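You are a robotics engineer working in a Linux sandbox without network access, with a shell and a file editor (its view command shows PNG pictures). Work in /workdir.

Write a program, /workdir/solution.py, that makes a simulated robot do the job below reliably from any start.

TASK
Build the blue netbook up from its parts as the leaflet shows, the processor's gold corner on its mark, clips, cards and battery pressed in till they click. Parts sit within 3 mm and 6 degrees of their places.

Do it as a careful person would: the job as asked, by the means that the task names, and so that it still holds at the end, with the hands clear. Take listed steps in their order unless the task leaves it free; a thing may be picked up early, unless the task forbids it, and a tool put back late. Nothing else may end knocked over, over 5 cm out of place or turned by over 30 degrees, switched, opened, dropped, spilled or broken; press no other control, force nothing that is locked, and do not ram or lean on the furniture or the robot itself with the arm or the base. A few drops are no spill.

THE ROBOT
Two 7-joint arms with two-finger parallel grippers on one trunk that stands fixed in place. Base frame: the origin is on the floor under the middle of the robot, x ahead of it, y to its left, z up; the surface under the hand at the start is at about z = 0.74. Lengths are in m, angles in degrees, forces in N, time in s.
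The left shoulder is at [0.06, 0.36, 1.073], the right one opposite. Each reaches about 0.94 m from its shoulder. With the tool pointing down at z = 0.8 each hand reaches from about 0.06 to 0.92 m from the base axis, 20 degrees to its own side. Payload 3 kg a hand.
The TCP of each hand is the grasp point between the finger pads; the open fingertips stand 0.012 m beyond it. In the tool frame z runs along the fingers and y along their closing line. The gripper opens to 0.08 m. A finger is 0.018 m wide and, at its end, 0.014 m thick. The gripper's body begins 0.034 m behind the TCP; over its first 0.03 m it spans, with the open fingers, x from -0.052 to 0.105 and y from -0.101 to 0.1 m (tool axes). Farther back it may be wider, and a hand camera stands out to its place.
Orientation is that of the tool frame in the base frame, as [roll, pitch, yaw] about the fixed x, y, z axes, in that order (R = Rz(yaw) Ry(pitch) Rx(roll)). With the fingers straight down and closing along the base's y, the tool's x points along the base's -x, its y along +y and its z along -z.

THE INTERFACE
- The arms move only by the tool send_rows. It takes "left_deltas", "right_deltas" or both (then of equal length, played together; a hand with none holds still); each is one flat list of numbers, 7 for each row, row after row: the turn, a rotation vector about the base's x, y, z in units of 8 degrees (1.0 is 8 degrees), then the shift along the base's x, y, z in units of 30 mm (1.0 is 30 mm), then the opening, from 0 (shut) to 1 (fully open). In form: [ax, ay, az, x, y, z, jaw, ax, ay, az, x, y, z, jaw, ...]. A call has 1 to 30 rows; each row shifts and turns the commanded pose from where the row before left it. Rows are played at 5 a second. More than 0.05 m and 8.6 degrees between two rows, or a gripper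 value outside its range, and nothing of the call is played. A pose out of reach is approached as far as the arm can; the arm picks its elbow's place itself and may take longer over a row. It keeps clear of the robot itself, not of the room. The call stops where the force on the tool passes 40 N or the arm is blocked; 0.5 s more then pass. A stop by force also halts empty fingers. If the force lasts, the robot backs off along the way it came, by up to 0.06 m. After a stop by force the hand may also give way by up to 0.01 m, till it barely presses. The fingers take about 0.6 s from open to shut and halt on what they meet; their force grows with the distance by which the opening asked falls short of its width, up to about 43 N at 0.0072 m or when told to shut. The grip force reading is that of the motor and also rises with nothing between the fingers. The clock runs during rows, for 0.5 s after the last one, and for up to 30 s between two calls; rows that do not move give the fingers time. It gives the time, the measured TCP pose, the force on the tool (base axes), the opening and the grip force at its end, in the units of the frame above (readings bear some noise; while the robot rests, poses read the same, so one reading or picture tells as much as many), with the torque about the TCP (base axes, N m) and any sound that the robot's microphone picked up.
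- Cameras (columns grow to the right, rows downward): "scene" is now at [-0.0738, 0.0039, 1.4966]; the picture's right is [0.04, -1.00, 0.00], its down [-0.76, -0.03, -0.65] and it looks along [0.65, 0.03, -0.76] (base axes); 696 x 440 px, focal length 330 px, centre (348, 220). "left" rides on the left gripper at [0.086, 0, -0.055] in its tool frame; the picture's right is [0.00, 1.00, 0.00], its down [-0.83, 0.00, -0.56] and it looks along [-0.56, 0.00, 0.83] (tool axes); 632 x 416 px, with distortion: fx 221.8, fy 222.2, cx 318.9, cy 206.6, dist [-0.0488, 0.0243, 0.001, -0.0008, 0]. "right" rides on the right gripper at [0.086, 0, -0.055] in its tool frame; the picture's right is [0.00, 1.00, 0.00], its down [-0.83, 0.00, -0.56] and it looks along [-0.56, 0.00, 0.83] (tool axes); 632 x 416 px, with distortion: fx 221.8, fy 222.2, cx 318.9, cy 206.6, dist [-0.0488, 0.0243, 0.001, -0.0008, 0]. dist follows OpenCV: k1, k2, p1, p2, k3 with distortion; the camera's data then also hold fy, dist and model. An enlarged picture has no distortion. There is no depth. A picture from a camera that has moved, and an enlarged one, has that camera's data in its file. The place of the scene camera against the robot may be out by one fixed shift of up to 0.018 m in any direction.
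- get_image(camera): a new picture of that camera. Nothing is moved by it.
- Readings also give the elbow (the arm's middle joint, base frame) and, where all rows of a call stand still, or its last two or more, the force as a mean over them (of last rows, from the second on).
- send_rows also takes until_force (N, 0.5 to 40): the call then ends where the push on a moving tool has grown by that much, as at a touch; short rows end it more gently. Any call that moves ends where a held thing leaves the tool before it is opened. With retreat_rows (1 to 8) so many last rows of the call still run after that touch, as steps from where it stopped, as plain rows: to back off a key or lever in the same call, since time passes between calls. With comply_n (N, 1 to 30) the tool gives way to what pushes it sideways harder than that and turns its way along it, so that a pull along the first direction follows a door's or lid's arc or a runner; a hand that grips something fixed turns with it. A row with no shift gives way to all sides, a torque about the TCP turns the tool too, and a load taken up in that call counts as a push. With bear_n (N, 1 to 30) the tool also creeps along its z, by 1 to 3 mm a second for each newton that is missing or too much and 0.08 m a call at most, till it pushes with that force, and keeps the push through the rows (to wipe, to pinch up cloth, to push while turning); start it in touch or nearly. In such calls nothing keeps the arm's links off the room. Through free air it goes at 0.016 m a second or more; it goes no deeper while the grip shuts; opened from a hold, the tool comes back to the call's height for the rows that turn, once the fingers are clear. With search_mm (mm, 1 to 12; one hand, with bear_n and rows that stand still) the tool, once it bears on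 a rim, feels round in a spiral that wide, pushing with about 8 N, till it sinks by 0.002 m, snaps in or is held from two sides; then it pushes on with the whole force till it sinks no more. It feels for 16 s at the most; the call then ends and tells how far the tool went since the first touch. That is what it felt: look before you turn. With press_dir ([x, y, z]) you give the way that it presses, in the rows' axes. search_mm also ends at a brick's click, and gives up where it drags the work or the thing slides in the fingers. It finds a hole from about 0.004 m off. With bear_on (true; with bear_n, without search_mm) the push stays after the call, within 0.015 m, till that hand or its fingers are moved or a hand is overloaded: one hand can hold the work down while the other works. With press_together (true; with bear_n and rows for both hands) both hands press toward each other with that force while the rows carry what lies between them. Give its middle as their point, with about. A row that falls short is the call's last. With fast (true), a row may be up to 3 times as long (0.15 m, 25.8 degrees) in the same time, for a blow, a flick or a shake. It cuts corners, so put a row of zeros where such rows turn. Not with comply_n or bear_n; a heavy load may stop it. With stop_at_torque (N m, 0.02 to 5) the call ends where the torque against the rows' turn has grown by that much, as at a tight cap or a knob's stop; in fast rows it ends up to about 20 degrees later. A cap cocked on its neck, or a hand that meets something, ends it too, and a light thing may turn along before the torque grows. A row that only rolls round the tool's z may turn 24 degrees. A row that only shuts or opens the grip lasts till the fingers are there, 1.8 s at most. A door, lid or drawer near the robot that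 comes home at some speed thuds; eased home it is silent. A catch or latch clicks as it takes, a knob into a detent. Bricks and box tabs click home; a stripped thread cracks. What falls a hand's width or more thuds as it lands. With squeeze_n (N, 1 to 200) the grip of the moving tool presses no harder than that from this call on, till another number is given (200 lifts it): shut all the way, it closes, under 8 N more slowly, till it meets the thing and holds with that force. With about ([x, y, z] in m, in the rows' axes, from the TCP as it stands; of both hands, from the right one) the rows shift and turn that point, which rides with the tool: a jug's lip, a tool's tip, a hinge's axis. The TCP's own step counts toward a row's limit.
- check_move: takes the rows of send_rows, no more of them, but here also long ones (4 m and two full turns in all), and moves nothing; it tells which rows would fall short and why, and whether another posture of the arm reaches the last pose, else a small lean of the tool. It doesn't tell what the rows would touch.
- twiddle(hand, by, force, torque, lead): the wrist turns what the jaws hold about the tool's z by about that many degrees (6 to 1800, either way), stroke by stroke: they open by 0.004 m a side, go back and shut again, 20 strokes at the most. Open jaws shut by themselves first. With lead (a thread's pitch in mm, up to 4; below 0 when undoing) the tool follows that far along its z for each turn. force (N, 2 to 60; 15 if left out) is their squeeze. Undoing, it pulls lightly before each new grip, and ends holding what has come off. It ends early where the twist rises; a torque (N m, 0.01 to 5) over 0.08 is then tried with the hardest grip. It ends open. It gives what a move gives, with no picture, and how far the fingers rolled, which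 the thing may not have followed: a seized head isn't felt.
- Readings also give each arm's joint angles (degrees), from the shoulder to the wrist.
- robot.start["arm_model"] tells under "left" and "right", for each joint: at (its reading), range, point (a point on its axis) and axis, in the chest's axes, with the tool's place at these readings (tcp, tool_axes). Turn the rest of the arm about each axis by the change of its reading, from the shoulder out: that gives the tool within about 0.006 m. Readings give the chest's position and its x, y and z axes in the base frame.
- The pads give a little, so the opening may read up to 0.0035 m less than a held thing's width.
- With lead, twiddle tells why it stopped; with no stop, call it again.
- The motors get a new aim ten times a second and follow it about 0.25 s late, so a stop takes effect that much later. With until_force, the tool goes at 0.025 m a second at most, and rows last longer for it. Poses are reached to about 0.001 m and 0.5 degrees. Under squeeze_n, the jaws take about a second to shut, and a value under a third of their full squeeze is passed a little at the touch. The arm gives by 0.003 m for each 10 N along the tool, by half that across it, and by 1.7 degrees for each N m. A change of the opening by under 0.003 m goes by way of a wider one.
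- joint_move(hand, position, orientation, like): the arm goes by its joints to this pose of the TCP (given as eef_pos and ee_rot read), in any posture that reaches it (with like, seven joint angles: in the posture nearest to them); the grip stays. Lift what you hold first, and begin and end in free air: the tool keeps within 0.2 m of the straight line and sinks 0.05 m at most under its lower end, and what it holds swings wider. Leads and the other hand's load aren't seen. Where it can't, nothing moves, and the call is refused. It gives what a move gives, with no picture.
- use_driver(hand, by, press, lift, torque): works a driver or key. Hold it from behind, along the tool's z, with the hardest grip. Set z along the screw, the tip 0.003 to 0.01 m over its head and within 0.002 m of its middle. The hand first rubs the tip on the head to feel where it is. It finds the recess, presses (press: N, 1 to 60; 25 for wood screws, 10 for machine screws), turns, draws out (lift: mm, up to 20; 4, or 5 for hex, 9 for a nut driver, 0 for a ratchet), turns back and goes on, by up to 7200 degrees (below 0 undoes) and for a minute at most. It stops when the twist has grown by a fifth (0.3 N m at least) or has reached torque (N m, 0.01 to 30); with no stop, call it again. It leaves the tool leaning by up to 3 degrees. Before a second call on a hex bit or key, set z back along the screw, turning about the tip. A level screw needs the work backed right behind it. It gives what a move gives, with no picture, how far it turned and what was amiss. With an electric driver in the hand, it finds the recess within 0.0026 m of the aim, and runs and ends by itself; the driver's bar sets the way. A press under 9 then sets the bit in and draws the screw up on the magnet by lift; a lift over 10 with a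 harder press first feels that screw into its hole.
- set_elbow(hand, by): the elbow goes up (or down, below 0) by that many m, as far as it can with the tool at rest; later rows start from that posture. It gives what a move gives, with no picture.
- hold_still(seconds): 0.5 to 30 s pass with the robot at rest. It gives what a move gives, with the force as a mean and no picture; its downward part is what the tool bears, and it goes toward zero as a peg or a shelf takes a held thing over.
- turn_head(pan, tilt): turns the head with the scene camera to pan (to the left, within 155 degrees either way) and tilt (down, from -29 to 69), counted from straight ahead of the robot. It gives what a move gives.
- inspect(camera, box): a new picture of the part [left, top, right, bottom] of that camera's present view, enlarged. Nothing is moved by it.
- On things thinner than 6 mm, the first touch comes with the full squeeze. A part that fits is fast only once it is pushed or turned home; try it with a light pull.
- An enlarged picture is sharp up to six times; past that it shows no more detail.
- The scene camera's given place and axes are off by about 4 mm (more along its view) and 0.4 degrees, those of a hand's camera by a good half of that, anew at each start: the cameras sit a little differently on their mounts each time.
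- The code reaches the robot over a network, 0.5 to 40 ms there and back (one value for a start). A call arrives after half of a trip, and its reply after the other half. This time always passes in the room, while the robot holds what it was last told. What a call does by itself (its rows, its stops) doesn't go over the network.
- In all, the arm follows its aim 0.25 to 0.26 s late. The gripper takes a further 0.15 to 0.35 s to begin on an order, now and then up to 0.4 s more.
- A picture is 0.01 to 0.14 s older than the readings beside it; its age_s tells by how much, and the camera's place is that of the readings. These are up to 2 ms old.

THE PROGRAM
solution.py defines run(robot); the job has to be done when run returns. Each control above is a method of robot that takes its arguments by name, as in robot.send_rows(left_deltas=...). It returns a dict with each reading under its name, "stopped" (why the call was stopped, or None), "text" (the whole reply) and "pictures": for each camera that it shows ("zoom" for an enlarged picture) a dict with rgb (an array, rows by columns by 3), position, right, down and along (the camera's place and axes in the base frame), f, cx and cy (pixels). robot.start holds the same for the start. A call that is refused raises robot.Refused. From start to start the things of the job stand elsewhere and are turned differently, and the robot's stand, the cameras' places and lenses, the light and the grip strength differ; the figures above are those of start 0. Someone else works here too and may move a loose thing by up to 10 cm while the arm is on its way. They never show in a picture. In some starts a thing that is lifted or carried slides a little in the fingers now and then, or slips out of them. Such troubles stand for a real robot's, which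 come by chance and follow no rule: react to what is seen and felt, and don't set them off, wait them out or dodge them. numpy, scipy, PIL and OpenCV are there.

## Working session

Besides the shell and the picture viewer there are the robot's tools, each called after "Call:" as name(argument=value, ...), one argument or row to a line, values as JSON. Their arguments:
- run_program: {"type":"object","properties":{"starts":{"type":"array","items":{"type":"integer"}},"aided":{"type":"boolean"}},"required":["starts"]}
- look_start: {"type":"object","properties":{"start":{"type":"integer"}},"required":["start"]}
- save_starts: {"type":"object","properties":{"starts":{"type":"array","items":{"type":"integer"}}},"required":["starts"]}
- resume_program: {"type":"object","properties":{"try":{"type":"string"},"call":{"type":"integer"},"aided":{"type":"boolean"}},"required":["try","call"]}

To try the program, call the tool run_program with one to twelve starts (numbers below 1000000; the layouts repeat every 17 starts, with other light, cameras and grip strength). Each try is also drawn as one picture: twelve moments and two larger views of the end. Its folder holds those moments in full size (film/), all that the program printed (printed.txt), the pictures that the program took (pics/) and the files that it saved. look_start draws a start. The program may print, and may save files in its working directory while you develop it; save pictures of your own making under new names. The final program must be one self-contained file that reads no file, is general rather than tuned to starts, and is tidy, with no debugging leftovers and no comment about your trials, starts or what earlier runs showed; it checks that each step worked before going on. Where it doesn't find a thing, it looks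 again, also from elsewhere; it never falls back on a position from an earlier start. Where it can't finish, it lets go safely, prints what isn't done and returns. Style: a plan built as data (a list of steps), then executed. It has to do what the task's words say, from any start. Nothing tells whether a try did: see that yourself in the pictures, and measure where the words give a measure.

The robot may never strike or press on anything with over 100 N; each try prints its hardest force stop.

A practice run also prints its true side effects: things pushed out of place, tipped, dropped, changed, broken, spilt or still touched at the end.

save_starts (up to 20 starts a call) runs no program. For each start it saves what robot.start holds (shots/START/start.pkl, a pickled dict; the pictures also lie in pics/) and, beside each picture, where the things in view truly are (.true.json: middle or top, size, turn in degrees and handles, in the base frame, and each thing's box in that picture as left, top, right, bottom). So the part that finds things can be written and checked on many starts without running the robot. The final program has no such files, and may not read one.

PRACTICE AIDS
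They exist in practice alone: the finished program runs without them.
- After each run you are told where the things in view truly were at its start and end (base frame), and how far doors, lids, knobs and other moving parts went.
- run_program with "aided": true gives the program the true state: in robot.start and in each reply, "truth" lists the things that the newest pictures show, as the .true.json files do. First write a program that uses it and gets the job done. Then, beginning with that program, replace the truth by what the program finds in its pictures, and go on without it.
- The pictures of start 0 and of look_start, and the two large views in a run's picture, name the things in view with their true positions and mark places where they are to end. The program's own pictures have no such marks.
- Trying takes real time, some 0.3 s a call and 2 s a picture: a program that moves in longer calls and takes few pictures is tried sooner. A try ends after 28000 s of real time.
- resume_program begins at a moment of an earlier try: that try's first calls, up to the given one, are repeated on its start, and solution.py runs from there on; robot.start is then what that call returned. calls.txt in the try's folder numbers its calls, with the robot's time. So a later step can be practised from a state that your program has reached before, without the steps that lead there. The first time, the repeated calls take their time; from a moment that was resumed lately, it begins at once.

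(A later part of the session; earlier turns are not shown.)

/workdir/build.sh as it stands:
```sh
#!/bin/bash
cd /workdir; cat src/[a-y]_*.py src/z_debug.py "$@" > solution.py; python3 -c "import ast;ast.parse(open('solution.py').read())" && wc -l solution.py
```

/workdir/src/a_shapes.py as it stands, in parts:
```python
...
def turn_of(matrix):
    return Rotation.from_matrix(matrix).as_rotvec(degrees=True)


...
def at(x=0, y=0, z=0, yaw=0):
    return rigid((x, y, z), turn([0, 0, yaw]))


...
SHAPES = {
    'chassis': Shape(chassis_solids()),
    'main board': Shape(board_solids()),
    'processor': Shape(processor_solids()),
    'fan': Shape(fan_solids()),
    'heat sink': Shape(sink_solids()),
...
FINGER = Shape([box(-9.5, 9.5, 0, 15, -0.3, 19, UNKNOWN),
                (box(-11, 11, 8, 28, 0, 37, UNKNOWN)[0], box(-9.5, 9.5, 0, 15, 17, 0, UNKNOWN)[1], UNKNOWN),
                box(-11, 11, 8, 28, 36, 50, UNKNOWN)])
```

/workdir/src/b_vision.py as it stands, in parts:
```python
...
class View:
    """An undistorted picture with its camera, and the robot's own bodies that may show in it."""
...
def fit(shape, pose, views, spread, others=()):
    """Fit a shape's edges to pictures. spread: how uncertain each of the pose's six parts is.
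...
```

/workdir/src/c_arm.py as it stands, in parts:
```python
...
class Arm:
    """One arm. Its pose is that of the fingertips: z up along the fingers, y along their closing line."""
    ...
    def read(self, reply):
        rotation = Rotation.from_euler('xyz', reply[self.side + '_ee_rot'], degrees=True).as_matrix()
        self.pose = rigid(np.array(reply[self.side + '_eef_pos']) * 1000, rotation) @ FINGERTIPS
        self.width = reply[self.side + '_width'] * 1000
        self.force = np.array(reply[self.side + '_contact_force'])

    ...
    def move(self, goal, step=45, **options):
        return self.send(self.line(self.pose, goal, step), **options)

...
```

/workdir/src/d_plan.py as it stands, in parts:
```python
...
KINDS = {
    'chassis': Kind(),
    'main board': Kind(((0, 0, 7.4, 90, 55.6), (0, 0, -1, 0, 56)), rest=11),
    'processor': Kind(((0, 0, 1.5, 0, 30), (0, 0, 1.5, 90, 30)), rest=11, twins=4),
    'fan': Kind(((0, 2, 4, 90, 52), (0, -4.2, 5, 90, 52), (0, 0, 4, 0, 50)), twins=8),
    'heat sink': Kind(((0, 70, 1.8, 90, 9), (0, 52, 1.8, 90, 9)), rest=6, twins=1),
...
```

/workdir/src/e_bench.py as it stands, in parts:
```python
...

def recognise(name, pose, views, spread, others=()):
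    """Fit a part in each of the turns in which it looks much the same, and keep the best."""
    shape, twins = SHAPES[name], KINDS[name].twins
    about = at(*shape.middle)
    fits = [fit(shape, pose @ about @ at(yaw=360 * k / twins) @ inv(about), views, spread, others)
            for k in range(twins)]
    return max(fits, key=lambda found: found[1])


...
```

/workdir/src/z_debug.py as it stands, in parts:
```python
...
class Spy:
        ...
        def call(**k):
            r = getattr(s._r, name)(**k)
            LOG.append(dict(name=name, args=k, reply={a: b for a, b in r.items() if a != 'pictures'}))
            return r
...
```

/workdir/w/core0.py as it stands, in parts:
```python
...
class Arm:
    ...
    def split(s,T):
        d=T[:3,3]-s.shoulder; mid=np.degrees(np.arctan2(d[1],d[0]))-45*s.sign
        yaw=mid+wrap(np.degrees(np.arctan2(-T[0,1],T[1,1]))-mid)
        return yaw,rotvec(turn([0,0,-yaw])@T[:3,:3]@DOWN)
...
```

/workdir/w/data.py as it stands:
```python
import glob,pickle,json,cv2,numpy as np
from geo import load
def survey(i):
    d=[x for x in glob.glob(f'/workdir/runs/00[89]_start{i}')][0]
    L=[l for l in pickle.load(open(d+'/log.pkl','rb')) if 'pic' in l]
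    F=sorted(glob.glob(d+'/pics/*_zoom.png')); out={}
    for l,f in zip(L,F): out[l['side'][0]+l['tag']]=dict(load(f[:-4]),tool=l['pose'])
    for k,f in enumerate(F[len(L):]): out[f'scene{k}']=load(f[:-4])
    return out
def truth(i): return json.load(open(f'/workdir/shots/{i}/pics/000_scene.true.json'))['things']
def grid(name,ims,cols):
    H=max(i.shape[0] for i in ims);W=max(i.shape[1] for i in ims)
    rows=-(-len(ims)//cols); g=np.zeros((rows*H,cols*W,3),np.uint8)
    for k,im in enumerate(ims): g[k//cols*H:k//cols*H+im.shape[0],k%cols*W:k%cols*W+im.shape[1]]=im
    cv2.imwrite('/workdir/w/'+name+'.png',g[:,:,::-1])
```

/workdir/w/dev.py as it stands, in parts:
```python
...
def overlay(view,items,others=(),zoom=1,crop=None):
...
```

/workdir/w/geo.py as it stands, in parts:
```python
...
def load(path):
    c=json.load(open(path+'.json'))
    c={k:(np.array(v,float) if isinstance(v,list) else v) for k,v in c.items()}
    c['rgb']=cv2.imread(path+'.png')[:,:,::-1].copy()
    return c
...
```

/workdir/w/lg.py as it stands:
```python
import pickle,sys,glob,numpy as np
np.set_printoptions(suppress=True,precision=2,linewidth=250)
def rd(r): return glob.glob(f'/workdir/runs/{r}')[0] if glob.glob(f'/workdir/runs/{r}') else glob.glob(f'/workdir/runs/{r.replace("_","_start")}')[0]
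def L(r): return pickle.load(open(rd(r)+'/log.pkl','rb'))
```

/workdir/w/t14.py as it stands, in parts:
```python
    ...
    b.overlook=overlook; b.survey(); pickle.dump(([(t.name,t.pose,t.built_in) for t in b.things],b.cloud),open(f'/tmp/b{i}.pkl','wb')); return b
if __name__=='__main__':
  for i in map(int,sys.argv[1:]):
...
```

```bash
cd /workdir/w; python3 - <<'E'
from lg import *
from scipy.spatial.transform import Rotation as R
st=pickle.load(open('/workdir/shots/12/start.pkl','rb')); 
for s in ('left','right'):
    m=st['arm_model'][s]; print(s,{k:(v if k!='joints' else None) for k,v in m.items()} if isinstance(m,dict) else m)
    if isinstance(m,dict) and 'joints' in m:
        for j in m['joints']: print('  ',j)
D=L('010_12'); log=D['log']
for s in ('left','right'):
    E=[];P=[]
    for l in log:
        if s+'_deltas' in l['args'] and not l['reply']['stopped']: E.append(l['reply'][s+'_ee_rot']); P.append(np.array(l['reply'][s+'_eef_pos'])*1000)
    E=np.array(E);P=np.array(P)
    for k in range(3): print(s,'euler',k,np.bincount(np.rint(E[:,k]*10).astype(int)%5),'pos',np.bincount(np.rint(P[:,k]*10).astype(int)%10))
E
head -30 ../runs/010_start12/calls.txt | cut -c1-200
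```

```text
left {'at': [11.05, 7.58, 4.91, 112.16, -0.74, 60.29, 16.31], 'range': [[-164.0, 164.0], [-99.0, 99.0], [-164.0, 164.0], [6.0, 174.0], [-164.0, 164.0], [-33.0, 179.0], [-209.0, 119.0]], 'point': [[0.06, 0.36, 0.0], [0.06, 0.36, 0.0], [0.1009, 0.352, 0.3132], [0.1795, 0.3295, 0.3024], [0.5392, 0.2255, 0.1837], [0.5392, 0.2255, 0.1837], [0.6237, 0.2008, 0.0767]], 'axis': [[0.0, 0.0, -1.0], [0.1917, 0.9815, 0.0], [-0.1295, 0.0253, -0.9913], [0.2742, 0.9616, -0.0113], [-0.8337, 0.2435, 0.4957], [0.2804, 0.9599, 0.0], [0.0001, 0.0, 1.0]], 'slides': [False, False, False, False, False, False, False], 'tcp': [0.6237, 0.2008, -0.0233], 'tool_axes': [[-1.0, -0.0004, 0.0001], [-0.0004, 1.0, 0.0], [-0.0001, 0.0, -1.0]]}
right {'at': [2.02, -3.15, 1.31, 127.04, 0.08, 56.12, 3.25], 'range': [[-164.0, 164.0], [-99.0, 99.0], [-164.0, 164.0], [6.0, 174.0], [-164.0, 164.0], [-33.0, 179.0], [-209.0, 119.0]], 'point': [[0.06, -0.36, 0.0], [0.06, -0.36, 0.0], [0.0426, -0.3606, 0.3155], [0.1249, -0.3558, 0.3201], [0.489, -0.3349, 0.1744], [0.489, -0.3349, 0.1744], [0.5769, -0.3298, 0.0674]], 'axis': [[0.0, 0.0, 1.0], [-0.0352, 0.9994, 0.0], [-0.055, -0.0019, 0.9985], [-0.058, 0.9983, -0.0013], [0.8288, 0.0474, -0.5576], [-0.0572, 0.9984, -0.0001], [0.0, -0.0001, -1.0]], 'slides': [False, False, False, False, False, False, False], 'tcp': [0.5769, -0.3298, -0.0326], 'tool_axes': [[-1.0, -0.0005, 0.0], [-0.0005, 1.0, -0.0001], [0.0, -0.0001, -1.0]]}
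left euler 0 [32 52 40 38 57] pos [16 29 26 24 31 14 22 21 23 13]
left euler 1 [42 76 59 21 21] pos [26 16 18 15 26 29 23 14 23 29]
left euler 2 [81 32 33 44 29] pos [22 21 16 26 22 25 24 20 23 20]
right euler 0 [ 73  80  76  67 100] pos [41 50 45 49 34 32 45 38 34 28]
right euler 1 [101  92  44  69  90] pos [37 41 33 32 40 37 51 29 49 47]
right euler 2 [ 73 120  47  62  94] pos [30 47 46 43 43 38 49 35 32 33]
1 2.7 s send_rows
2 3.8 s send_rows
3 3.8 s inspect
4 3.9 s inspect
5 3.9 s inspect
6 4.8 s send_rows
7 4.8 s inspect
8 6.3 s send_rows
9 6.3 s inspect
10 6.3 s inspect
11 6.4 s inspect
12 7.3 s send_rows
13 7.3 s inspect
14 11.8 s send_rows
15 11.8 s inspect
16 14.9 s send_rows
17 15.0 s inspect
18 18.1 s send_rows
19 18.1 s inspect
20 25.6 s send_rows
21 27.8 s send_rows
22 27.8 s inspect
23 27.8 s inspect
24 27.8 s inspect
25 28.7 s send_rows
26 28.8 s inspect
27 30.8 s send_rows
28 30.8 s inspect
29 30.9 s inspect
30 30.9 s inspect
```

```bash
cd /workdir/w; cat >> lg.py <<'E'
def pics(r):
    D=L(r); F=sorted(glob.glob(rd(r)+'/pics/*_zoom.png')); calls=[i+1 for i,l in enumerate(D['log']) if l['name']=='inspect']
    return D,dict(zip(calls,F))
E
cat > ov.py <<'E'
# ov.py run call[:name] ... : overlays of the last fits made at these calls
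from dev import *
from lg import *
def mk(v,F):
    w=View(load(F[v['call']][:-4]),v['given'],inv(v['given'])@v['pose'],v['gain'],[(FINGER,p) for p in v['robot']]); w.call=v['call']; return w
def getfit(D,F,call,name=None,k=-1):
    fs=[f for f in D['fits'] if f['call']==call and (not name or name in f['name'])]
    f=dict(max(fs,key=lambda f:f['share']) if fs[k]['by'] in('recognise','<listcomp>') else fs[k]); f['views']=[mk(v,F) for v in f['views']]; f['others']=[(SHAPES[n],p) for n,p in f['others']]; f['shape']=SHAPES[f['name']]; return f
if __name__=='__main__':
    ims=[]; r=None
    for a in sys.argv[1:]:
        if '_' in a: r=a; D,F=pics(r); continue
        if a[0]=='p': ims.append(load(F[int(a[1:])][:-4])['rgb']); continue
        c,n,vi=(a.split(':')+['',''])[:3]; f=getfit(D,F,int(c),n)
        for v in ([f['views'][int(vi)]] if vi else f['views']):
            im=overlay(v,[(f['shape'],f['pose'])],f['others']); cv2.putText(im,'%s %d %s %.2f'%(r,v.call,f['name'],f['share']),(5,15),0,.5,(255,255,0),1); ims.append(im)
    grid('a',ims,min(len(ims),2 if len(ims)<=4 else 3))
E
python3 ov.py 010_12 715:speaker:1 723:speaker:1 670:speaker:1 231:heat:1 100:proc:1 628:USB:1
cat > /tmp/probe.py <<'E'
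def _run(robot):
    arm=Arm(robot,'left'); arm.opening=0
    arm.move(at(600,150,850,20)); 
    def step(row,n=1,**k):
        r=robot.send_rows(left_deltas=[float(v) for v in row]*n,**k); return r
    for axis,u in ((3,.2/30),(4,.2/30),(5,.2/30),(0,.1/8),(2,.1/8)):
        for s in [1]*16+[-1]*16:
            row=np.zeros(7); row[axis]=s*u; step(row)
    for s in [-1]*8+[1]*8: step([0,0,0,0,0,s*1.3/30,0],2)
E
cd ..; ./build.sh /tmp/probe.py
```

```text
1087 solution.py
```

View /workdir/w/a.png

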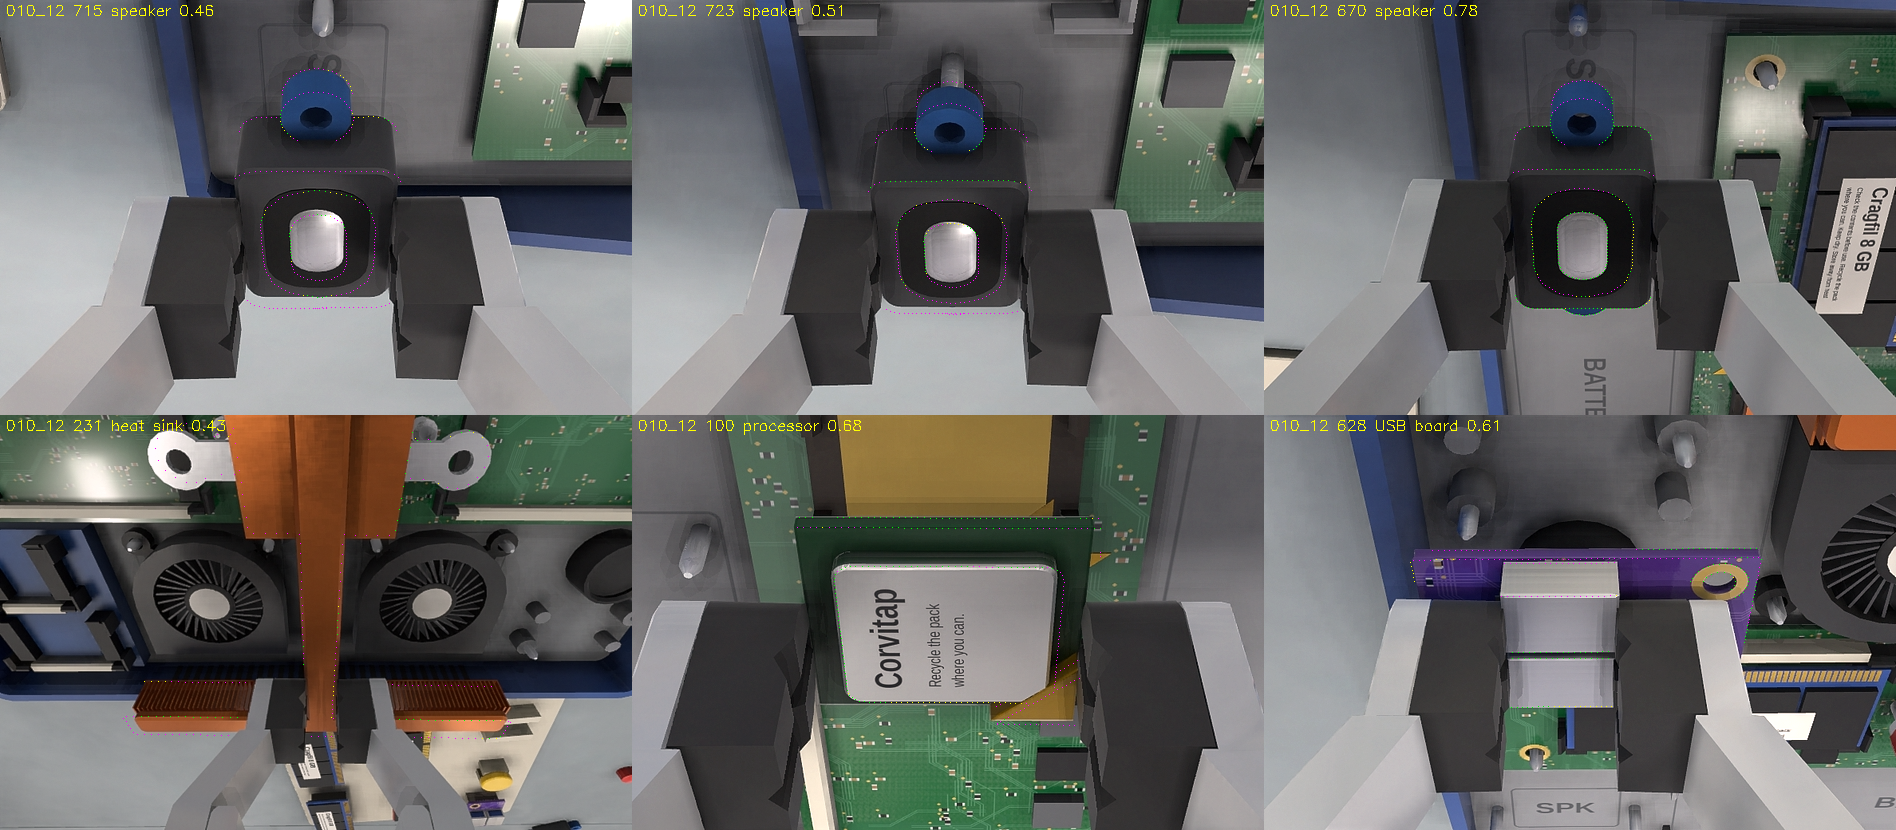

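Call:
run_program(
  starts=[0],
  aided=true,
)

```text
start 0: the program ran to its end; ended at 130 s after 177 calls; force stops 0; side effects: none; picture: runs/011_start0/film.png
truly, at the start (base frame, m): blue netbook chassis middle [0.514, 0.105, 0.753], turned -151.0 degrees; green main board middle [0.73, 0.097, 0.758], turned -92.0 degrees; netbook processor middle [0.609, -0.142, 0.753], turned -113.0 degrees; blower fan middle [0.671, 0.388, 0.745], turned 138.0 degrees; blower fan middle [0.636, 0.297, 0.745], turned -97.0 degrees; copper heat sink middle [0.507, 0.366, 0.746], turned 6.0 degrees; purple usb board middle [0.563, -0.248, 0.755], turned -113.0 degrees; yellow clock cell middle [0.586, -0.195, 0.753], turned -113.0 degrees; grey netbook speaker middle [0.72, -0.181, 0.745], turned 168.0 degrees; grey netbook speaker middle [0.822, -0.213, 0.745], turned 136.0 degrees; red retaining clip middle [0.739, -0.138, 0.743], turned 15.0 degrees; red retaining clip middle [0.716, -0.049, 0.743], turned 76.0 degrees; blue memory module middle [0.5, -0.106, 0.753], turned -113.0 degrees; blue memory module middle [0.463, -0.193, 0.753], turned -113.0 degrees; black storage card middle [0.554, -0.126, 0.753], turned -113.0 degrees; red wireless card middle [0.518, -0.209, 0.753], turned -113.0 degrees
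truly, at the end (base frame, m): blue netbook chassis middle [0.514, 0.105, 0.753], turned -151.0 degrees; green main board middle [0.73, 0.097, 0.758], turned -92.0 degrees; netbook processor middle [0.609, -0.142, 0.753], turned -113.0 degrees; blower fan middle [0.671, 0.388, 0.745], turned 138.0 degrees; blower fan middle [0.636, 0.297, 0.745], turned -97.0 degrees; copper heat sink middle [0.507, 0.366, 0.746], turned 6.0 degrees; purple usb board middle [0.563, -0.248, 0.755], turned -113.0 degrees; yellow clock cell middle [0.586, -0.195, 0.753], turned -113.0 degrees; grey netbook speaker middle [0.72, -0.181, 0.745], turned 168.0 degrees; grey netbook speaker middle [0.822, -0.213, 0.745], turned 136.0 degrees; red retaining clip middle [0.739, -0.138, 0.743], turned 15.0 degrees; red retaining clip middle [0.716, -0.049, 0.743], turned 76.0 degrees; blue memory module middle [0.5, -0.106, 0.753], turned -113.0 degrees; blue memory module middle [0.463, -0.193, 0.753], turned -113.0 degrees; black storage card middle [0.554, -0.126, 0.753], turned -113.0 degrees; red wireless card middle [0.518, -0.209, 0.753], turned -113.0 degrees
real 137 cpu 2 calls 177
```

```bash
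cd /workdir/w; python3 - <<'E'
from lg import *
from scipy.spatial.transform import Rotation as R
log=L('011_0')['log']; P=np.array([l['reply']['left_eef_pos'] for l in log])*1000; Q=R.from_euler('xyz',[l['reply']['left_ee_rot'] for l in log],degrees=True); A=(Q*Q[0].inv()).as_rotvec(degrees=True)
print(P[0],log[0]['reply']['left_ee_rot']); np.set_printoptions(precision=1)
for k in range(5):
    s=slice(1+32*k,33+32*k); X=np.c_[P-P[0],A][s]; ax=[0,1,2,3,5][k]
    print('axis',ax,X[:,ax]); print('   others range',X.min(0),X.max(0))
print((P-P[0])[161:].T)
E
```

```text
[600.2 149.1 861.7] [179.7, -0.1, -159.8]
axis 0 [ 0.1  0.   1.3  1.3  1.1  1.1  1.1  1.1  1.1  1.9  1.9  1.9  1.9  1.9  2.   2.   1.9  1.9  2.   2.   1.9  2.   2.   1.9  1.4  1.7  1.7  0.7  0.6  0.6  0.6 -0.2]
   others range [-0.2 -0.2 -0.8 -0.1 -0.1 -0.2] [ 2.   0.8  0.4 -0.1 -0.  -0.1]
axis 1 [1.  0.7 2.1 0.8 2.  1.9 1.9 2.8 2.7 2.7 2.7 2.7 3.7 2.8 2.9 3.9 3.8 3.8 2.7 2.7 2.7 2.7 2.7 2.7 2.7 1.6 1.7 0.9 0.9 0.9 0.6 0.6]
   others range [-0.6  0.6 -0.4 -0.1 -0.  -0.2] [-0.2  3.9  1.8 -0.1 -0.  -0.1]
axis 2 [-0.1  0.9  0.8  0.8  2.2  1.4  1.4  1.3  1.4  1.3  2.5  2.4  2.5  2.5  3.5  3.3  3.4  3.4  3.4  2.3  2.4  1.4  1.5  1.6  1.5  1.5  1.5  1.5  1.5  1.5  0.4  0.4]
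   others range [-0.5 -0.2 -0.1 -0.1 -0.1 -0.2] [ 0.   1.4  3.5 -0.1 -0.  -0.1]
axis 3 [-0.1 -0.1 -0.1 -0.1  0.4  0.4  0.4  0.4  0.4  0.9  0.9  0.9  0.9  0.9  0.9  1.4  1.4  1.4  0.9  0.9  0.9  0.9  0.9  0.4  0.4  0.4  0.4  0.4 -0.1 -0.1 -0.1 -0.1]
   others range [-0.5 -0.1 -0.7 -0.1 -0.1 -0.2] [-0.1  1.3  0.6  1.4  0.  -0.1]
axis 5 [-0.2 -0.2 -0.2  0.3  0.3  0.3  0.3  0.3  0.9  0.8  0.8  0.8  0.8  1.4  1.3  1.3  1.3  1.3  1.3  1.3  0.8  0.8  0.8  0.8  0.8  0.3  0.3  0.3  0.3  0.3 -0.2 -0.2]
   others range [-1.2 -0.2 -0.6 -0.1 -0.1 -0.2] [-0.3  1.   0.5 -0.1 -0.   1.4]
[[ -0.2  -0.8  -0.6  -0.8  -0.1  -0.2  -0.2  -0.3   0.    0.   -0.3   0.1  -0.1  -0.2  -0.2  -0.1]
 [ -0.3  -0.2   0.    0.    1.2   0.9   0.9   0.3   0.7   0.5   0.5   0.6   0.5   0.5   0.4   0.6]
 [ -2.5  -4.9  -7.3  -9.7 -11.9 -15.9 -18.2 -20.2 -18.7 -15.2 -13.  -10.7  -8.   -5.2  -3.   -0.3]]
```

```bash
cd /workdir/w; python3 - <<'E'
from lg import *
from scipy.spatial.transform import Rotation as R
log=L('010_12')['log']; st=pickle.load(open('/workdir/shots/12/start.pkl','rb'))
for s in ('left','right'):
    cmd=np.array(st[s+'_eef_pos'])*1000; C=R.from_euler('xyz',st[s+'_ee_rot'],degrees=True); out=[]
    for i,l in enumerate(log):
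        if s+'_deltas' not in l['args']: continue
        rows=np.array(l['args'][s+'_deltas']).reshape(-1,7); r=l['reply']; p=np.array(r[s+'_eef_pos'])*1000; Q=R.from_euler('xyz',r[s+'_ee_rot'],degrees=True)
        d=rows[:,3:6].sum(0)*30; cmd=cmd+d
        for w in rows: C=R.from_rotvec(w[:3]*8,degrees=True)*C
        if r['stopped']:
            if 'line' in r['stopped']: u=d/np.linalg.norm(d); cmd=cmd+u*((p-cmd)@u)
            else: cmd=p.copy(); C=Q
            continue
        if np.linalg.norm(r[s+'_contact_force'])<2.5: out.append([i,np.linalg.norm(d),np.abs(rows[-1,3:6]).max()*30,*(p-cmd),*(Q*C.inv()).as_rotvec(degrees=True)])
    o=np.array(out)
    for name,k in (('tiny',o[:,1]<3),('slow',(o[:,1]>=3)&(o[:,2]<11)),('fast',o[:,2]>=11)): print(s,name,k.sum(),o[k,3:].mean(0),o[k,3:].std(0),np.abs(o[k,3:]).max(0))
    t=o[o[:,1]<3]; print([ (int(b[0,0]),b[:,3:].mean(0).round(1).tolist()) for b in np.array_split(t,8)])
print(set(l['reply']['stopped'][l['reply']['stopped'].index(':'):] for l in log if l['reply']['stopped']))
E
cat > t15.py <<'E'
from ov import *
D,F=pics(sys.argv[1])
for f in D['fits']:
    if f['by']=='put' :
        g=getfit(D,F,f['call'],f['name']); H=g['views'][1].robot[0][1]; 
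        # spread in part axes: find which part axis is the closing line
        y=np.abs((inv(f['start'])@H)[:3,1]); k=int(y.argmax())
        sp=np.array([2,2,2,1,1,1.]); sp[k]=.5; sp[3+k]=6
        if KINDS[f['name']].turns>2: sp=np.array([1.5,1.5,2,4,4,.02])
        p,s=fit(g['shape'],f['start'],g['views'],sp,g['others']); p,s=fit(g['shape'],p,g['views'],sp/2,g['others'])
        m=at(*g['shape'].middle); Rh=H[:3,:3]; d=Rh.T@((p@m)[:3,3]-(f['start']@m)[:3,3]); r=Rh.T@turn_of(p[:3,:3]@f['start'][:3,:3].T)
        print(f['call'],f['name'][:6],'%.2f -> %.2f'%(f['share'],s),d,r)
E
python3 t15.py 010_12
```

```text
left tiny 120 [ 0.06 -1.7   0.05 -0.26 -0.04  0.03] [0.84 1.12 0.89 0.24 0.21 0.16] [2.06 4.11 1.95 0.84 0.66 0.4 ]
left slow 43 [ 0.02 -1.66 -0.02 -0.25 -0.13  0.01] [0.76 1.14 0.95 0.23 0.21 0.17] [1.78 4.62 1.97 0.67 0.67 0.37]
left fast 40 [ 0.11 -1.59  0.   -0.15 -0.16  0.06] [1.2  1.28 1.07 0.25 0.25 0.18] [2.74 4.69 2.18 0.71 0.66 0.45]
[(128, [-0.8, -1.0, -0.4, -0.2, 0.0, -0.0]), (153, [-0.6, -1.3, -0.8, -0.4, -0.2, -0.0]), (188, [-0.9, -0.9, -0.6, -0.3, 0.1, 0.1]), (233, [-0.2, -1.0, 0.3, -0.5, 0.0, 0.0]), (434, [0.8, -1.0, 1.1, -0.3, -0.1, -0.0]), (521, [1.0, -1.5, 1.1, -0.2, -0.1, 0.1]), (549, [0.6, -3.3, -0.3, -0.1, -0.1, 0.1]), (764, [0.6, -3.5, 0.0, -0.1, 0.0, -0.0])]
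right tiny 237 [-2.07 -1.15  0.27  0.01 -0.05  0.33] [1.03 0.79 0.77 0.18 0.17 0.24] [4.63 3.4  2.47 0.48 0.47 0.9 ]
right slow 85 [-2.05 -1.04  0.37  0.03 -0.04  0.31] [1.08 0.94 0.8  0.17 0.15 0.2 ] [4.56 3.29 2.36 0.4  0.42 0.84]
right fast 47 [-1.93 -0.93  0.51  0.04 -0.06  0.38] [1.37 1.23 1.06 0.17 0.16 0.27] [4.28 4.8  3.46 0.42 0.4  0.83]
[(43, [-1.6, -0.6, 0.4, 0.0, 0.0, 0.2]), (101, [-1.6, -1.5, 0.1, -0.0, -0.1, 0.1]), (287, [-1.8, -1.2, -0.1, 0.1, -0.1, 0.1]), (347, [-1.8, -0.6, -0.3, -0.0, 0.1, 0.2]), (410, [-3.3, -1.4, 0.1, -0.0, -0.1, 0.3]), (492, [-3.5, -1.2, 0.1, -0.1, -0.1, 0.6]), (611, [-2.1, -2.0, 1.4, 0.0, -0.0, 0.6]), (661, [-1.0, -0.7, 0.5, 0.0, -0.1, 0.6])]
{': the held thing left the tool; the commanded pose is now the measured one', ": the force on the tool changed by as much as was asked; the commanded pose now lies on the row's line, as far along as the tool got"}
58 main b 0.76 -> 0.76 [ 0.04 -0.09  0.09] [ 0.1  -0.12  0.01]
66 main b 0.78 -> 0.78 [-0.13 -0.02  0.07] [ 0.   -0.06  0.04]
100 proces 0.68 -> 0.73 [ 0.49 -0.48 -1.99] [-0.32 -1.36 -0.04]
108 proces 0.74 -> 0.87 [ 2.25 -0.4  -1.89] [-0.47 -1.28  0.13]
139 fan 0.76 -> 0.76 [-0.93  0.18  0.24] [-0.15 -0.08 -0.04]
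147 fan 0.70 -> 0.70 [-0.41  0.01  0.31] [-0.12  0.1  -0.1 ]
184 fan 0.67 -> 0.80 [ 0.21  0.27 -1.29] [-0.25 -0.32 -0.02]
192 fan 0.61 -> 0.71 [ 1.57 -0.16 -1.15] [-0.34 -0.8  -0.32]
231 heat s 0.43 -> 0.79 [-0.25  0.6   0.49] [-0.11  4.6   0.09]
239 heat s 0.59 -> 0.76 [-0.22  0.14  1.07] [-0.4   3.12  0.97]
279 clip 0.78 -> 0.80 [ 0.7  -0.49 -0.15] [-0.9  -0.82  0.  ]
287 clip 0.75 -> 0.75 [ 0.31  0.01 -0.19] [-0.36 -1.02  0.  ]
337 clip 0.64 -> 0.65 [ 0.43 -0.13 -0.01] [ 0.59 -0.58  0.  ]
345 clip 0.61 -> 0.65 [ 0.26 -0.04 -0.21] [-0.47 -1.44 -0.  ]
390 memory 0.89 -> 0.90 [ 0.42 -0.51 -0.13] [-0.02  0.21  0.15]
398 memory 0.88 -> 0.88 [ 0.12 -0.03 -0.1 ] [ 0.09 -0.12  0.03]
469 wirele 0.72 -> 0.72 [-0.8   0.74  0.47] [-0.14  1.01  0.03]
477 wirele 0.70 -> 0.69 [-0.57  0.04  0.45] [-0.24  0.65  0.08]
529 storag 0.79 -> 0.80 [ 0.84  0.28 -0.17] [-0.22 -0.17  0.41]
537 storag 0.70 -> 0.69 [ 0.28  0.   -0.09] [-0.24 -0.56 -0.07]
584 clock  0.52 -> 0.58 [ 0.93 -0.02 -0.44] [-1.89  0.1  -0.01]
592 clock  0.66 -> 0.80 [ 0.89 -0.31 -0.47] [-0.62  0.76 -0.01]
628 USB bo 0.61 -> 0.69 [-0.89  0.45  0.89] [ 0.57 -1.1  -0.59]
636 USB bo 0.62 -> 0.66 [-0.05 -0.01 -0.01] [ 0.04 -1.38 -0.49]
670 speake 0.78 -> 0.78 [ 0.16 -0.09 -0.24] [ 0.07 -0.27 -0.24]
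678 speake 0.74 -> 0.73 [ 0.47 -0.02 -0.32] [ 0.   -0.32 -0.07]
715 speake 0.46 -> 0.80 [-0.06 -0.4  -3.16] [0.15 0.43 0.11]
723 speake 0.51 -> 0.75 [ 1.95 -0.22 -2.52] [ 0.17  0.96 -0.2 ]
756 batter 0.86 -> 0.86 [ 1.3  -0.08  0.06] [-0.1  -0.23  0.01]
764 batter 0.72 -> 0.71 [-0.07  0.11  0.2 ] [-0.24  0.22 -0.06]
```

```bash
cd /workdir; ls; cat build.sh; wc -l src/*; cat src/a_shapes.py
```

```text
build.sh
pics
runs
shots
solution.py
src
start0
w
#!/bin/bash
cd /workdir; cat src/[a-y]_*.py src/z_debug.py "$@" > solution.py; python3 -c "import ast;ast.parse(open('solution.py').read())" && wc -l solution.py
  258 src/a_shapes.py
  226 src/b_vision.py
  116 src/c_arm.py
   62 src/d_plan.py
  213 src/e_bench.py
  170 src/f_build.py
   33 src/z_debug.py
 1078 total
"""Build the blue netbook up from its parts.

Lengths are in mm, angles in degrees, poses are 4 x 4 matrices in the base frame.
"""
from collections import Counter
from dataclasses import dataclass

import cv2
import numpy as np
from numpy.linalg import inv, norm
from scipy.ndimage import gaussian_filter1d
from scipy.optimize import least_squares
from scipy.spatial import ConvexHull, cKDTree
from scipy.spatial.transform import Rotation

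TABLE = 740.0


# ---------------------------------------------------------------- poses

def wrap(angle):
    return (angle + 180) % 360 - 180


def turn(vector):
    return Rotation.from_rotvec(vector, degrees=True).as_matrix()


def turn_of(matrix):
    return Rotation.from_matrix(matrix).as_rotvec(degrees=True)


def rigid(position, rotation):
    pose = np.eye(4)
    pose[:3, :3], pose[:3, 3] = rotation, position
    return pose


def at(x=0, y=0, z=0, yaw=0):
    return rigid((x, y, z), turn([0, 0, yaw]))


def twist(six):
    return rigid(six[:3], turn(six[3:6]))


def apply(pose, points):
    return np.asarray(points) @ pose[:3, :3].T + pose[:3, 3]


def yaw_of(pose):
    return np.degrees(np.arctan2(pose[1, 0] - pose[0, 1], pose[0, 0] + pose[1, 1]))


def tilt_of(pose):
    return np.degrees(np.arccos(min(1.0, abs(pose[2, 2]))))


# ---------------------------------------------------------------- shapes of the parts

GROUND, SHADE, UNKNOWN = (165, 167, 168), (26, 24, 26), (np.nan,) * 3
BLUE, FLOOR, BLACK, WHITE = (70, 90, 140), (138, 135, 136), (52, 51, 52), (238, 230, 220)
GREEN, GOLD, YELLOW, BROWN = (58, 105, 68), (195, 160, 85), (245, 195, 60), (75, 55, 40)
GREY, DARK, SILVER, COPPER = (100, 100, 104), (80, 78, 80), (175, 175, 180), (175, 95, 42)
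RED, PURPLE, NAVY, RUST = (198, 60, 55), (100, 68, 142), (60, 88, 155), (165, 62, 58)


def prism(outline, low, high, colour):
    """A convex upright solid, as (top corners, bottom corners, colour)."""
    ones = np.ones(len(outline))
    return np.c_[outline, high * ones], np.c_[outline, low * ones], colour


def box(x0, x1, y0, y1, low, high, colour):
    return prism([(x0, y0), (x1, y0), (x1, y1), (x0, y1)], low, high, colour)


def arc(x, y, rx, ry, first=0, last=337.5, count=16):
    angles = np.radians(np.linspace(first, last, count))
    return [(x + rx * np.cos(a), y + ry * np.sin(a)) for a in angles]


def disc(x, y, radius, low, high, colour):
    return prism(arc(x, y, radius * 1.012, radius * 1.012), low, high, colour)


def rounded(half_x, half_y, radius):
    x, y = half_x - radius, half_y - radius
    corners = ((x, y), (-x, y), (-x, -y), (x, -y))
    return [p for k, c in enumerate(corners) for p in arc(*c, radius, radius, 90 * k, 90 * k + 90, 4)]


def guides(x, y, half_x, half_y, leg, low, high, colour, wall=2.0):
    """The four L-shaped corner guides round a seat of that half size."""
    solids = []
    for sx in (-1, 1):
        for sy in (-1, 1):
            cx, cy = x + sx * (half_x + wall), y + sy * (half_y + wall)
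            solids += [box(cx, cx - sx * leg, cy, cy - sy * wall, low, high, colour),
                       box(cx, cx - sx * wall, cy, cy - sy * leg, low, high, colour)]
    return solids


def slot(x, y, half_x, half_y, low):
    """The rails, guides and connector that take a card."""
    rails = [box(x + s * (half_x - 7), x + s * (half_x - 1), y - half_y + 1, y + half_y - 1,
                 low, low + 4, BLACK) for s in (-1, 1)]
    plug = box(x - half_x + 5, x + half_x - 5, y + half_y + 0.5, y + half_y + 4, low, low + 5, WHITE)
    return rails + [plug] + guides(x, y, half_x + 0.3, half_y + 0.3, 7, low, low + 6.6, BLACK)


def chassis_solids():
    def rim(y):
        return np.interp(y, (-92.5, 33), (14.8, 26.7))

    def ring(half_x, half_y, radius):
        points = rounded(half_x, half_y, radius)
        return points[:8] + [(-half_x, 33)] + points[8:] + [(half_x, 33)]

    outer, inner = ring(135.1, 92.6, 8), ring(131, 88.3, 4)
    solids = [prism(inner, 0, 10.4, FLOOR), box(76, 126, 20, 84, 10, 16, BLUE), disc(-102, 34, 12.4, 10, 20.2, BLACK)]
    for k in range(len(outer)):
        quad = np.array([outer[k - 1], outer[k], inner[k], inner[k - 1]])
        solids.append(prism(quad, 1, rim(quad[:, 1]), BLUE))
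    pins = [disc(-103 + 18 * s, 64 + 8 * s, 1.7, 17, 23.2, UNKNOWN) for s in (-1, 1)]
    return solids + pins + slot(101, 66, 21, 11, 16) + slot(101, 35, 15, 11, 16)


def board_solids():
    solids = [box(-120, 120, -28, 28, 0, 1.6, GREEN), box(-18, 18, -18, 18, 1.6, 3.6, BROWN),
              box(-13.3, 13.3, -13.3, 13.3, 3.6, 3.85, GOLD), box(20, 34, -27.7, -22.1, 1.6, 3.9, WHITE),
              prism([(-14.3, -14.3), (-5.3, -14.3), (-14.3, -5.3)], 3.6, 3.9, YELLOW),
              prism([(-17.8, -18.2), (-23.2, -18.2), (-17.8, -23.5)], 1.6, 1.65, YELLOW)]
    for x, y in ((112, 20), (-112, 20), (-112, -20)):
        solids += [disc(x, y, 3.9, 1.6, 1.62, GOLD), disc(x, y, 2.1, 1.6, 1.64, GREY)]
    for x in (-91.4, -61.4, 52.7, 82.8):
        solids.append(box(x, x + 9, -23.8, -14.8, 1.6, 3.1, GREY))
    for x in (-76.4, -46.4, 37.7, 67.7):
        solids.append(box(x, x + 9, -23.8, -14.8, 1.6, 2.4, BLACK))
    for s in (-1, 1):
        solids += slot(70 * s, 6, 34, 15, 0.02) + [disc(26 * s, 0, 3.2, 1.6, 7.0, GREY)]
    return solids + guides(0, 0, 15.3, 15.3, 9.9, 3.6, 5.4, BROWN)


def processor_solids():
    return [box(-15, 15, -15, 15, 0, 1.3, GREEN), prism(rounded(11.4, 11.4, 2), 1.3, 3.0, SILVER),
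            prism([(-15, -15), (-5, -15), (-15, -5)], 1.3, 3.4, YELLOW)]


def fan_solids():
    body = prism([(26, 25), (-26, 25)] + arc(0, 0, 26, 25, 180, 360, 13), 0, 10, DARK)
    ears = [disc(22 * s, -20.8, 4.6, 0, 3.4, DARK) for s in (-1, 1)]
    return [body, *ears, disc(0, 0, 18.8, 10, 10.02, SHADE), disc(0, 0, 6.9, 10, 10.04, WHITE)]


def sink_solids():
    solids = [box(-16, 16, -16, 16, 0, 2, COPPER), box(-4.5, 4.5, -12, 90, 2, 5, COPPER),
              box(-66, 66, 84.7, 96.5, -8.7, 5, COPPER)]
    for s in (-1, 1):
        solids += [box(16 * s, 26 * s, -3.5, 3.5, 0, 1.6, SILVER), disc(26 * s, 0, 5.3, 0, 1.6, SILVER)]
    return solids


def card_solids(half_x, half_y, colour, chip_x, chip_y, label_x, label_y):
    return [box(-half_x, half_x, -half_y, half_y, 1.2, 2.4, colour), box(-chip_x, chip_x, *chip_y, 0, 3.6, BLACK),
            box(-label_x, label_x, *label_y, 3.6, 3.62, WHITE),
            box(1.5 - half_x, half_x - 1.5, half_y - 4.3, half_y - 0.2, 2.4, 2.42, GOLD)]


def usb_solids():
    solids = [box(-23, 23, -13, 13, 0, 1.6, PURPLE), box(7, 12, -11, 2, 1.6, 3.3, WHITE)]
    for s in (-1, 1):
        solids += [box(-11.1, 4.1, 0.7 * s, 12.2 * s, 1.6, 6.9, SILVER),
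                   disc(18 * s, 8 * s, 3.9, 1.6, 1.62, GOLD), disc(18 * s, 8 * s, 2.2, 1.6, 1.64, BLACK)]
    return solids


def speaker_solids():
    ears = [disc(19 * s, 0, 4.7, 0, 4.4, NAVY) for s in (-1, 1)]
    return [prism(rounded(15, 11, 3), 0, 9.5, DARK), *ears, prism(rounded(11.7, 7.7, 7), 9.5, 9.8, BLACK),
            prism(rounded(7.3, 3.8, 3.6), 9.8, 10.05, SILVER)]


def battery_solids():
    return [box(-75, 75, -21, 21, 0, 10.4, BLACK), box(20, 34, 25, 31, 4, 9, WHITE),
            box(32.5, 57, -12.5, 5.5, 10.4, 10.42, WHITE)]


class Shape:
    """A set of coloured convex solids, with points strung along their edges."""

    def __init__(self, solids):
        corners = [np.vstack(solid[:2]) for solid in solids]
        hulls = [np.unique(ConvexHull(c).equations.round(5), axis=0) for c in corners]
        most = max(map(len, hulls))
        self.planes = np.array([np.resize(h, (most, 4)) for h in hulls])
        self.bounds = np.array([(c.min(0), c.max(0)) for c in corners])
        self.colours = np.array([solid[2] for solid in solids], float)
        self.low, self.high = self.bounds[:, 0].min(0), self.bounds[:, 1].max(0)
        self.middle = (self.low + self.high) / 2
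        self.radius = max(norm(c[:, :2] - self.middle[:2], axis=1).max() for c in corners)
        spacing = np.clip(self.radius / 35, 0.6, 2.5)
        points, tangents = [], []
        for top, bottom, _ in solids:
            for loop in (top, bottom) if top[0, 2] - bottom[0, 2] > 0.5 else (top,):
                for a, b in zip(loop, np.roll(loop, 1, axis=0)):
                    count = max(1, round(norm(b - a) / spacing))
                    points += [a + (b - a) * (k + 0.5) / count for k in range(count)]
                    tangents += [(b - a) / norm(b - a)] * count
        self.points, self.tangents = np.array(points), np.array(tangents)

    def cast(self, origin, rays):
        """Where each ray first meets the shape, in lengths of the ray, and the colour there."""
        centres, radii = self.bounds.mean(1) - origin, norm(self.bounds[:, 1] - self.bounds[:, 0], axis=1) / 2
        along = rays / norm(rays, axis=1, keepdims=True) @ centres.T
        ray, solid = np.nonzero((centres ** 2).sum(1) - along ** 2 < radii ** 2)
        slope = np.einsum('pkj,pj->pk', self.planes[solid, :, :3], rays[ray]) + 1e-12
        cross = -(self.planes[..., :3] @ origin + self.planes[..., 3])[solid] / slope
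        entries = np.where(slope < 0, cross, 0)
        enter, leave = entries.max(1, initial=0), np.where(slope > 0, cross, np.inf).min(1, initial=np.inf)
        hits = np.flatnonzero(enter < leave)
        hits = hits[np.argsort(-enter[hits])]
        facing_up = self.planes[solid[hits], entries[hits].argmax(1), 2] > 0.5
        depth, colour = np.full(len(rays), np.inf), np.tile(np.float64(GROUND), (len(rays), 1))
        depth[ray[hits]] = enter[hits]
        colour[ray[hits]] = self.colours[solid[hits]] * np.where(facing_up, 1, 0.42)[:, None]
        return depth, colour


def cast(bodies, origin, rays):
    depth, colour = np.full(len(rays), np.inf), np.tile(np.float64(GROUND), (len(rays), 1))
    for shape, pose in bodies:
        d, c = shape.cast(apply(inv(pose), origin), rays @ pose[:3, :3])
        colour[d < depth] = c[d < depth]
        depth = np.minimum(d, depth)
    return depth, colour


SHAPES = {
    'chassis': Shape(chassis_solids()),
    'main board': Shape(board_solids()),
    'processor': Shape(processor_solids()),
    'fan': Shape(fan_solids()),
    'heat sink': Shape(sink_solids()),
    'clip': Shape([disc(0, 0, 5.9, 0, 5.6, RED)]),
    'memory module': Shape(card_solids(34, 15, NAVY, 32.5, (-14.2, 8.7), 20.5, (-9.8, 1.2))),
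    'wireless card': Shape(card_solids(15, 11, RUST, 13.5, (-10, 5), 9, (-7.3, 0.7))),
    'storage card': Shape(card_solids(21, 11, BLACK, 19.5, (-10, 5), 12.5, (-7.5, 0.5))),
    'clock cell': Shape([disc(0, 0, 10, 0, 3.6, YELLOW)]),
    'USB board': Shape(usb_solids()),
    'speaker': Shape(speaker_solids()),
    'battery': Shape(battery_solids()),
}


FINGER = Shape([box(-9.5, 9.5, 0, 15, -0.3, 19, UNKNOWN),
                (box(-11, 11, 8, 28, 0, 37, UNKNOWN)[0], box(-9.5, 9.5, 0, 15, 17, 0, UNKNOWN)[1], UNKNOWN),
                box(-11, 11, 8, 28, 36, 50, UNKNOWN)])
```

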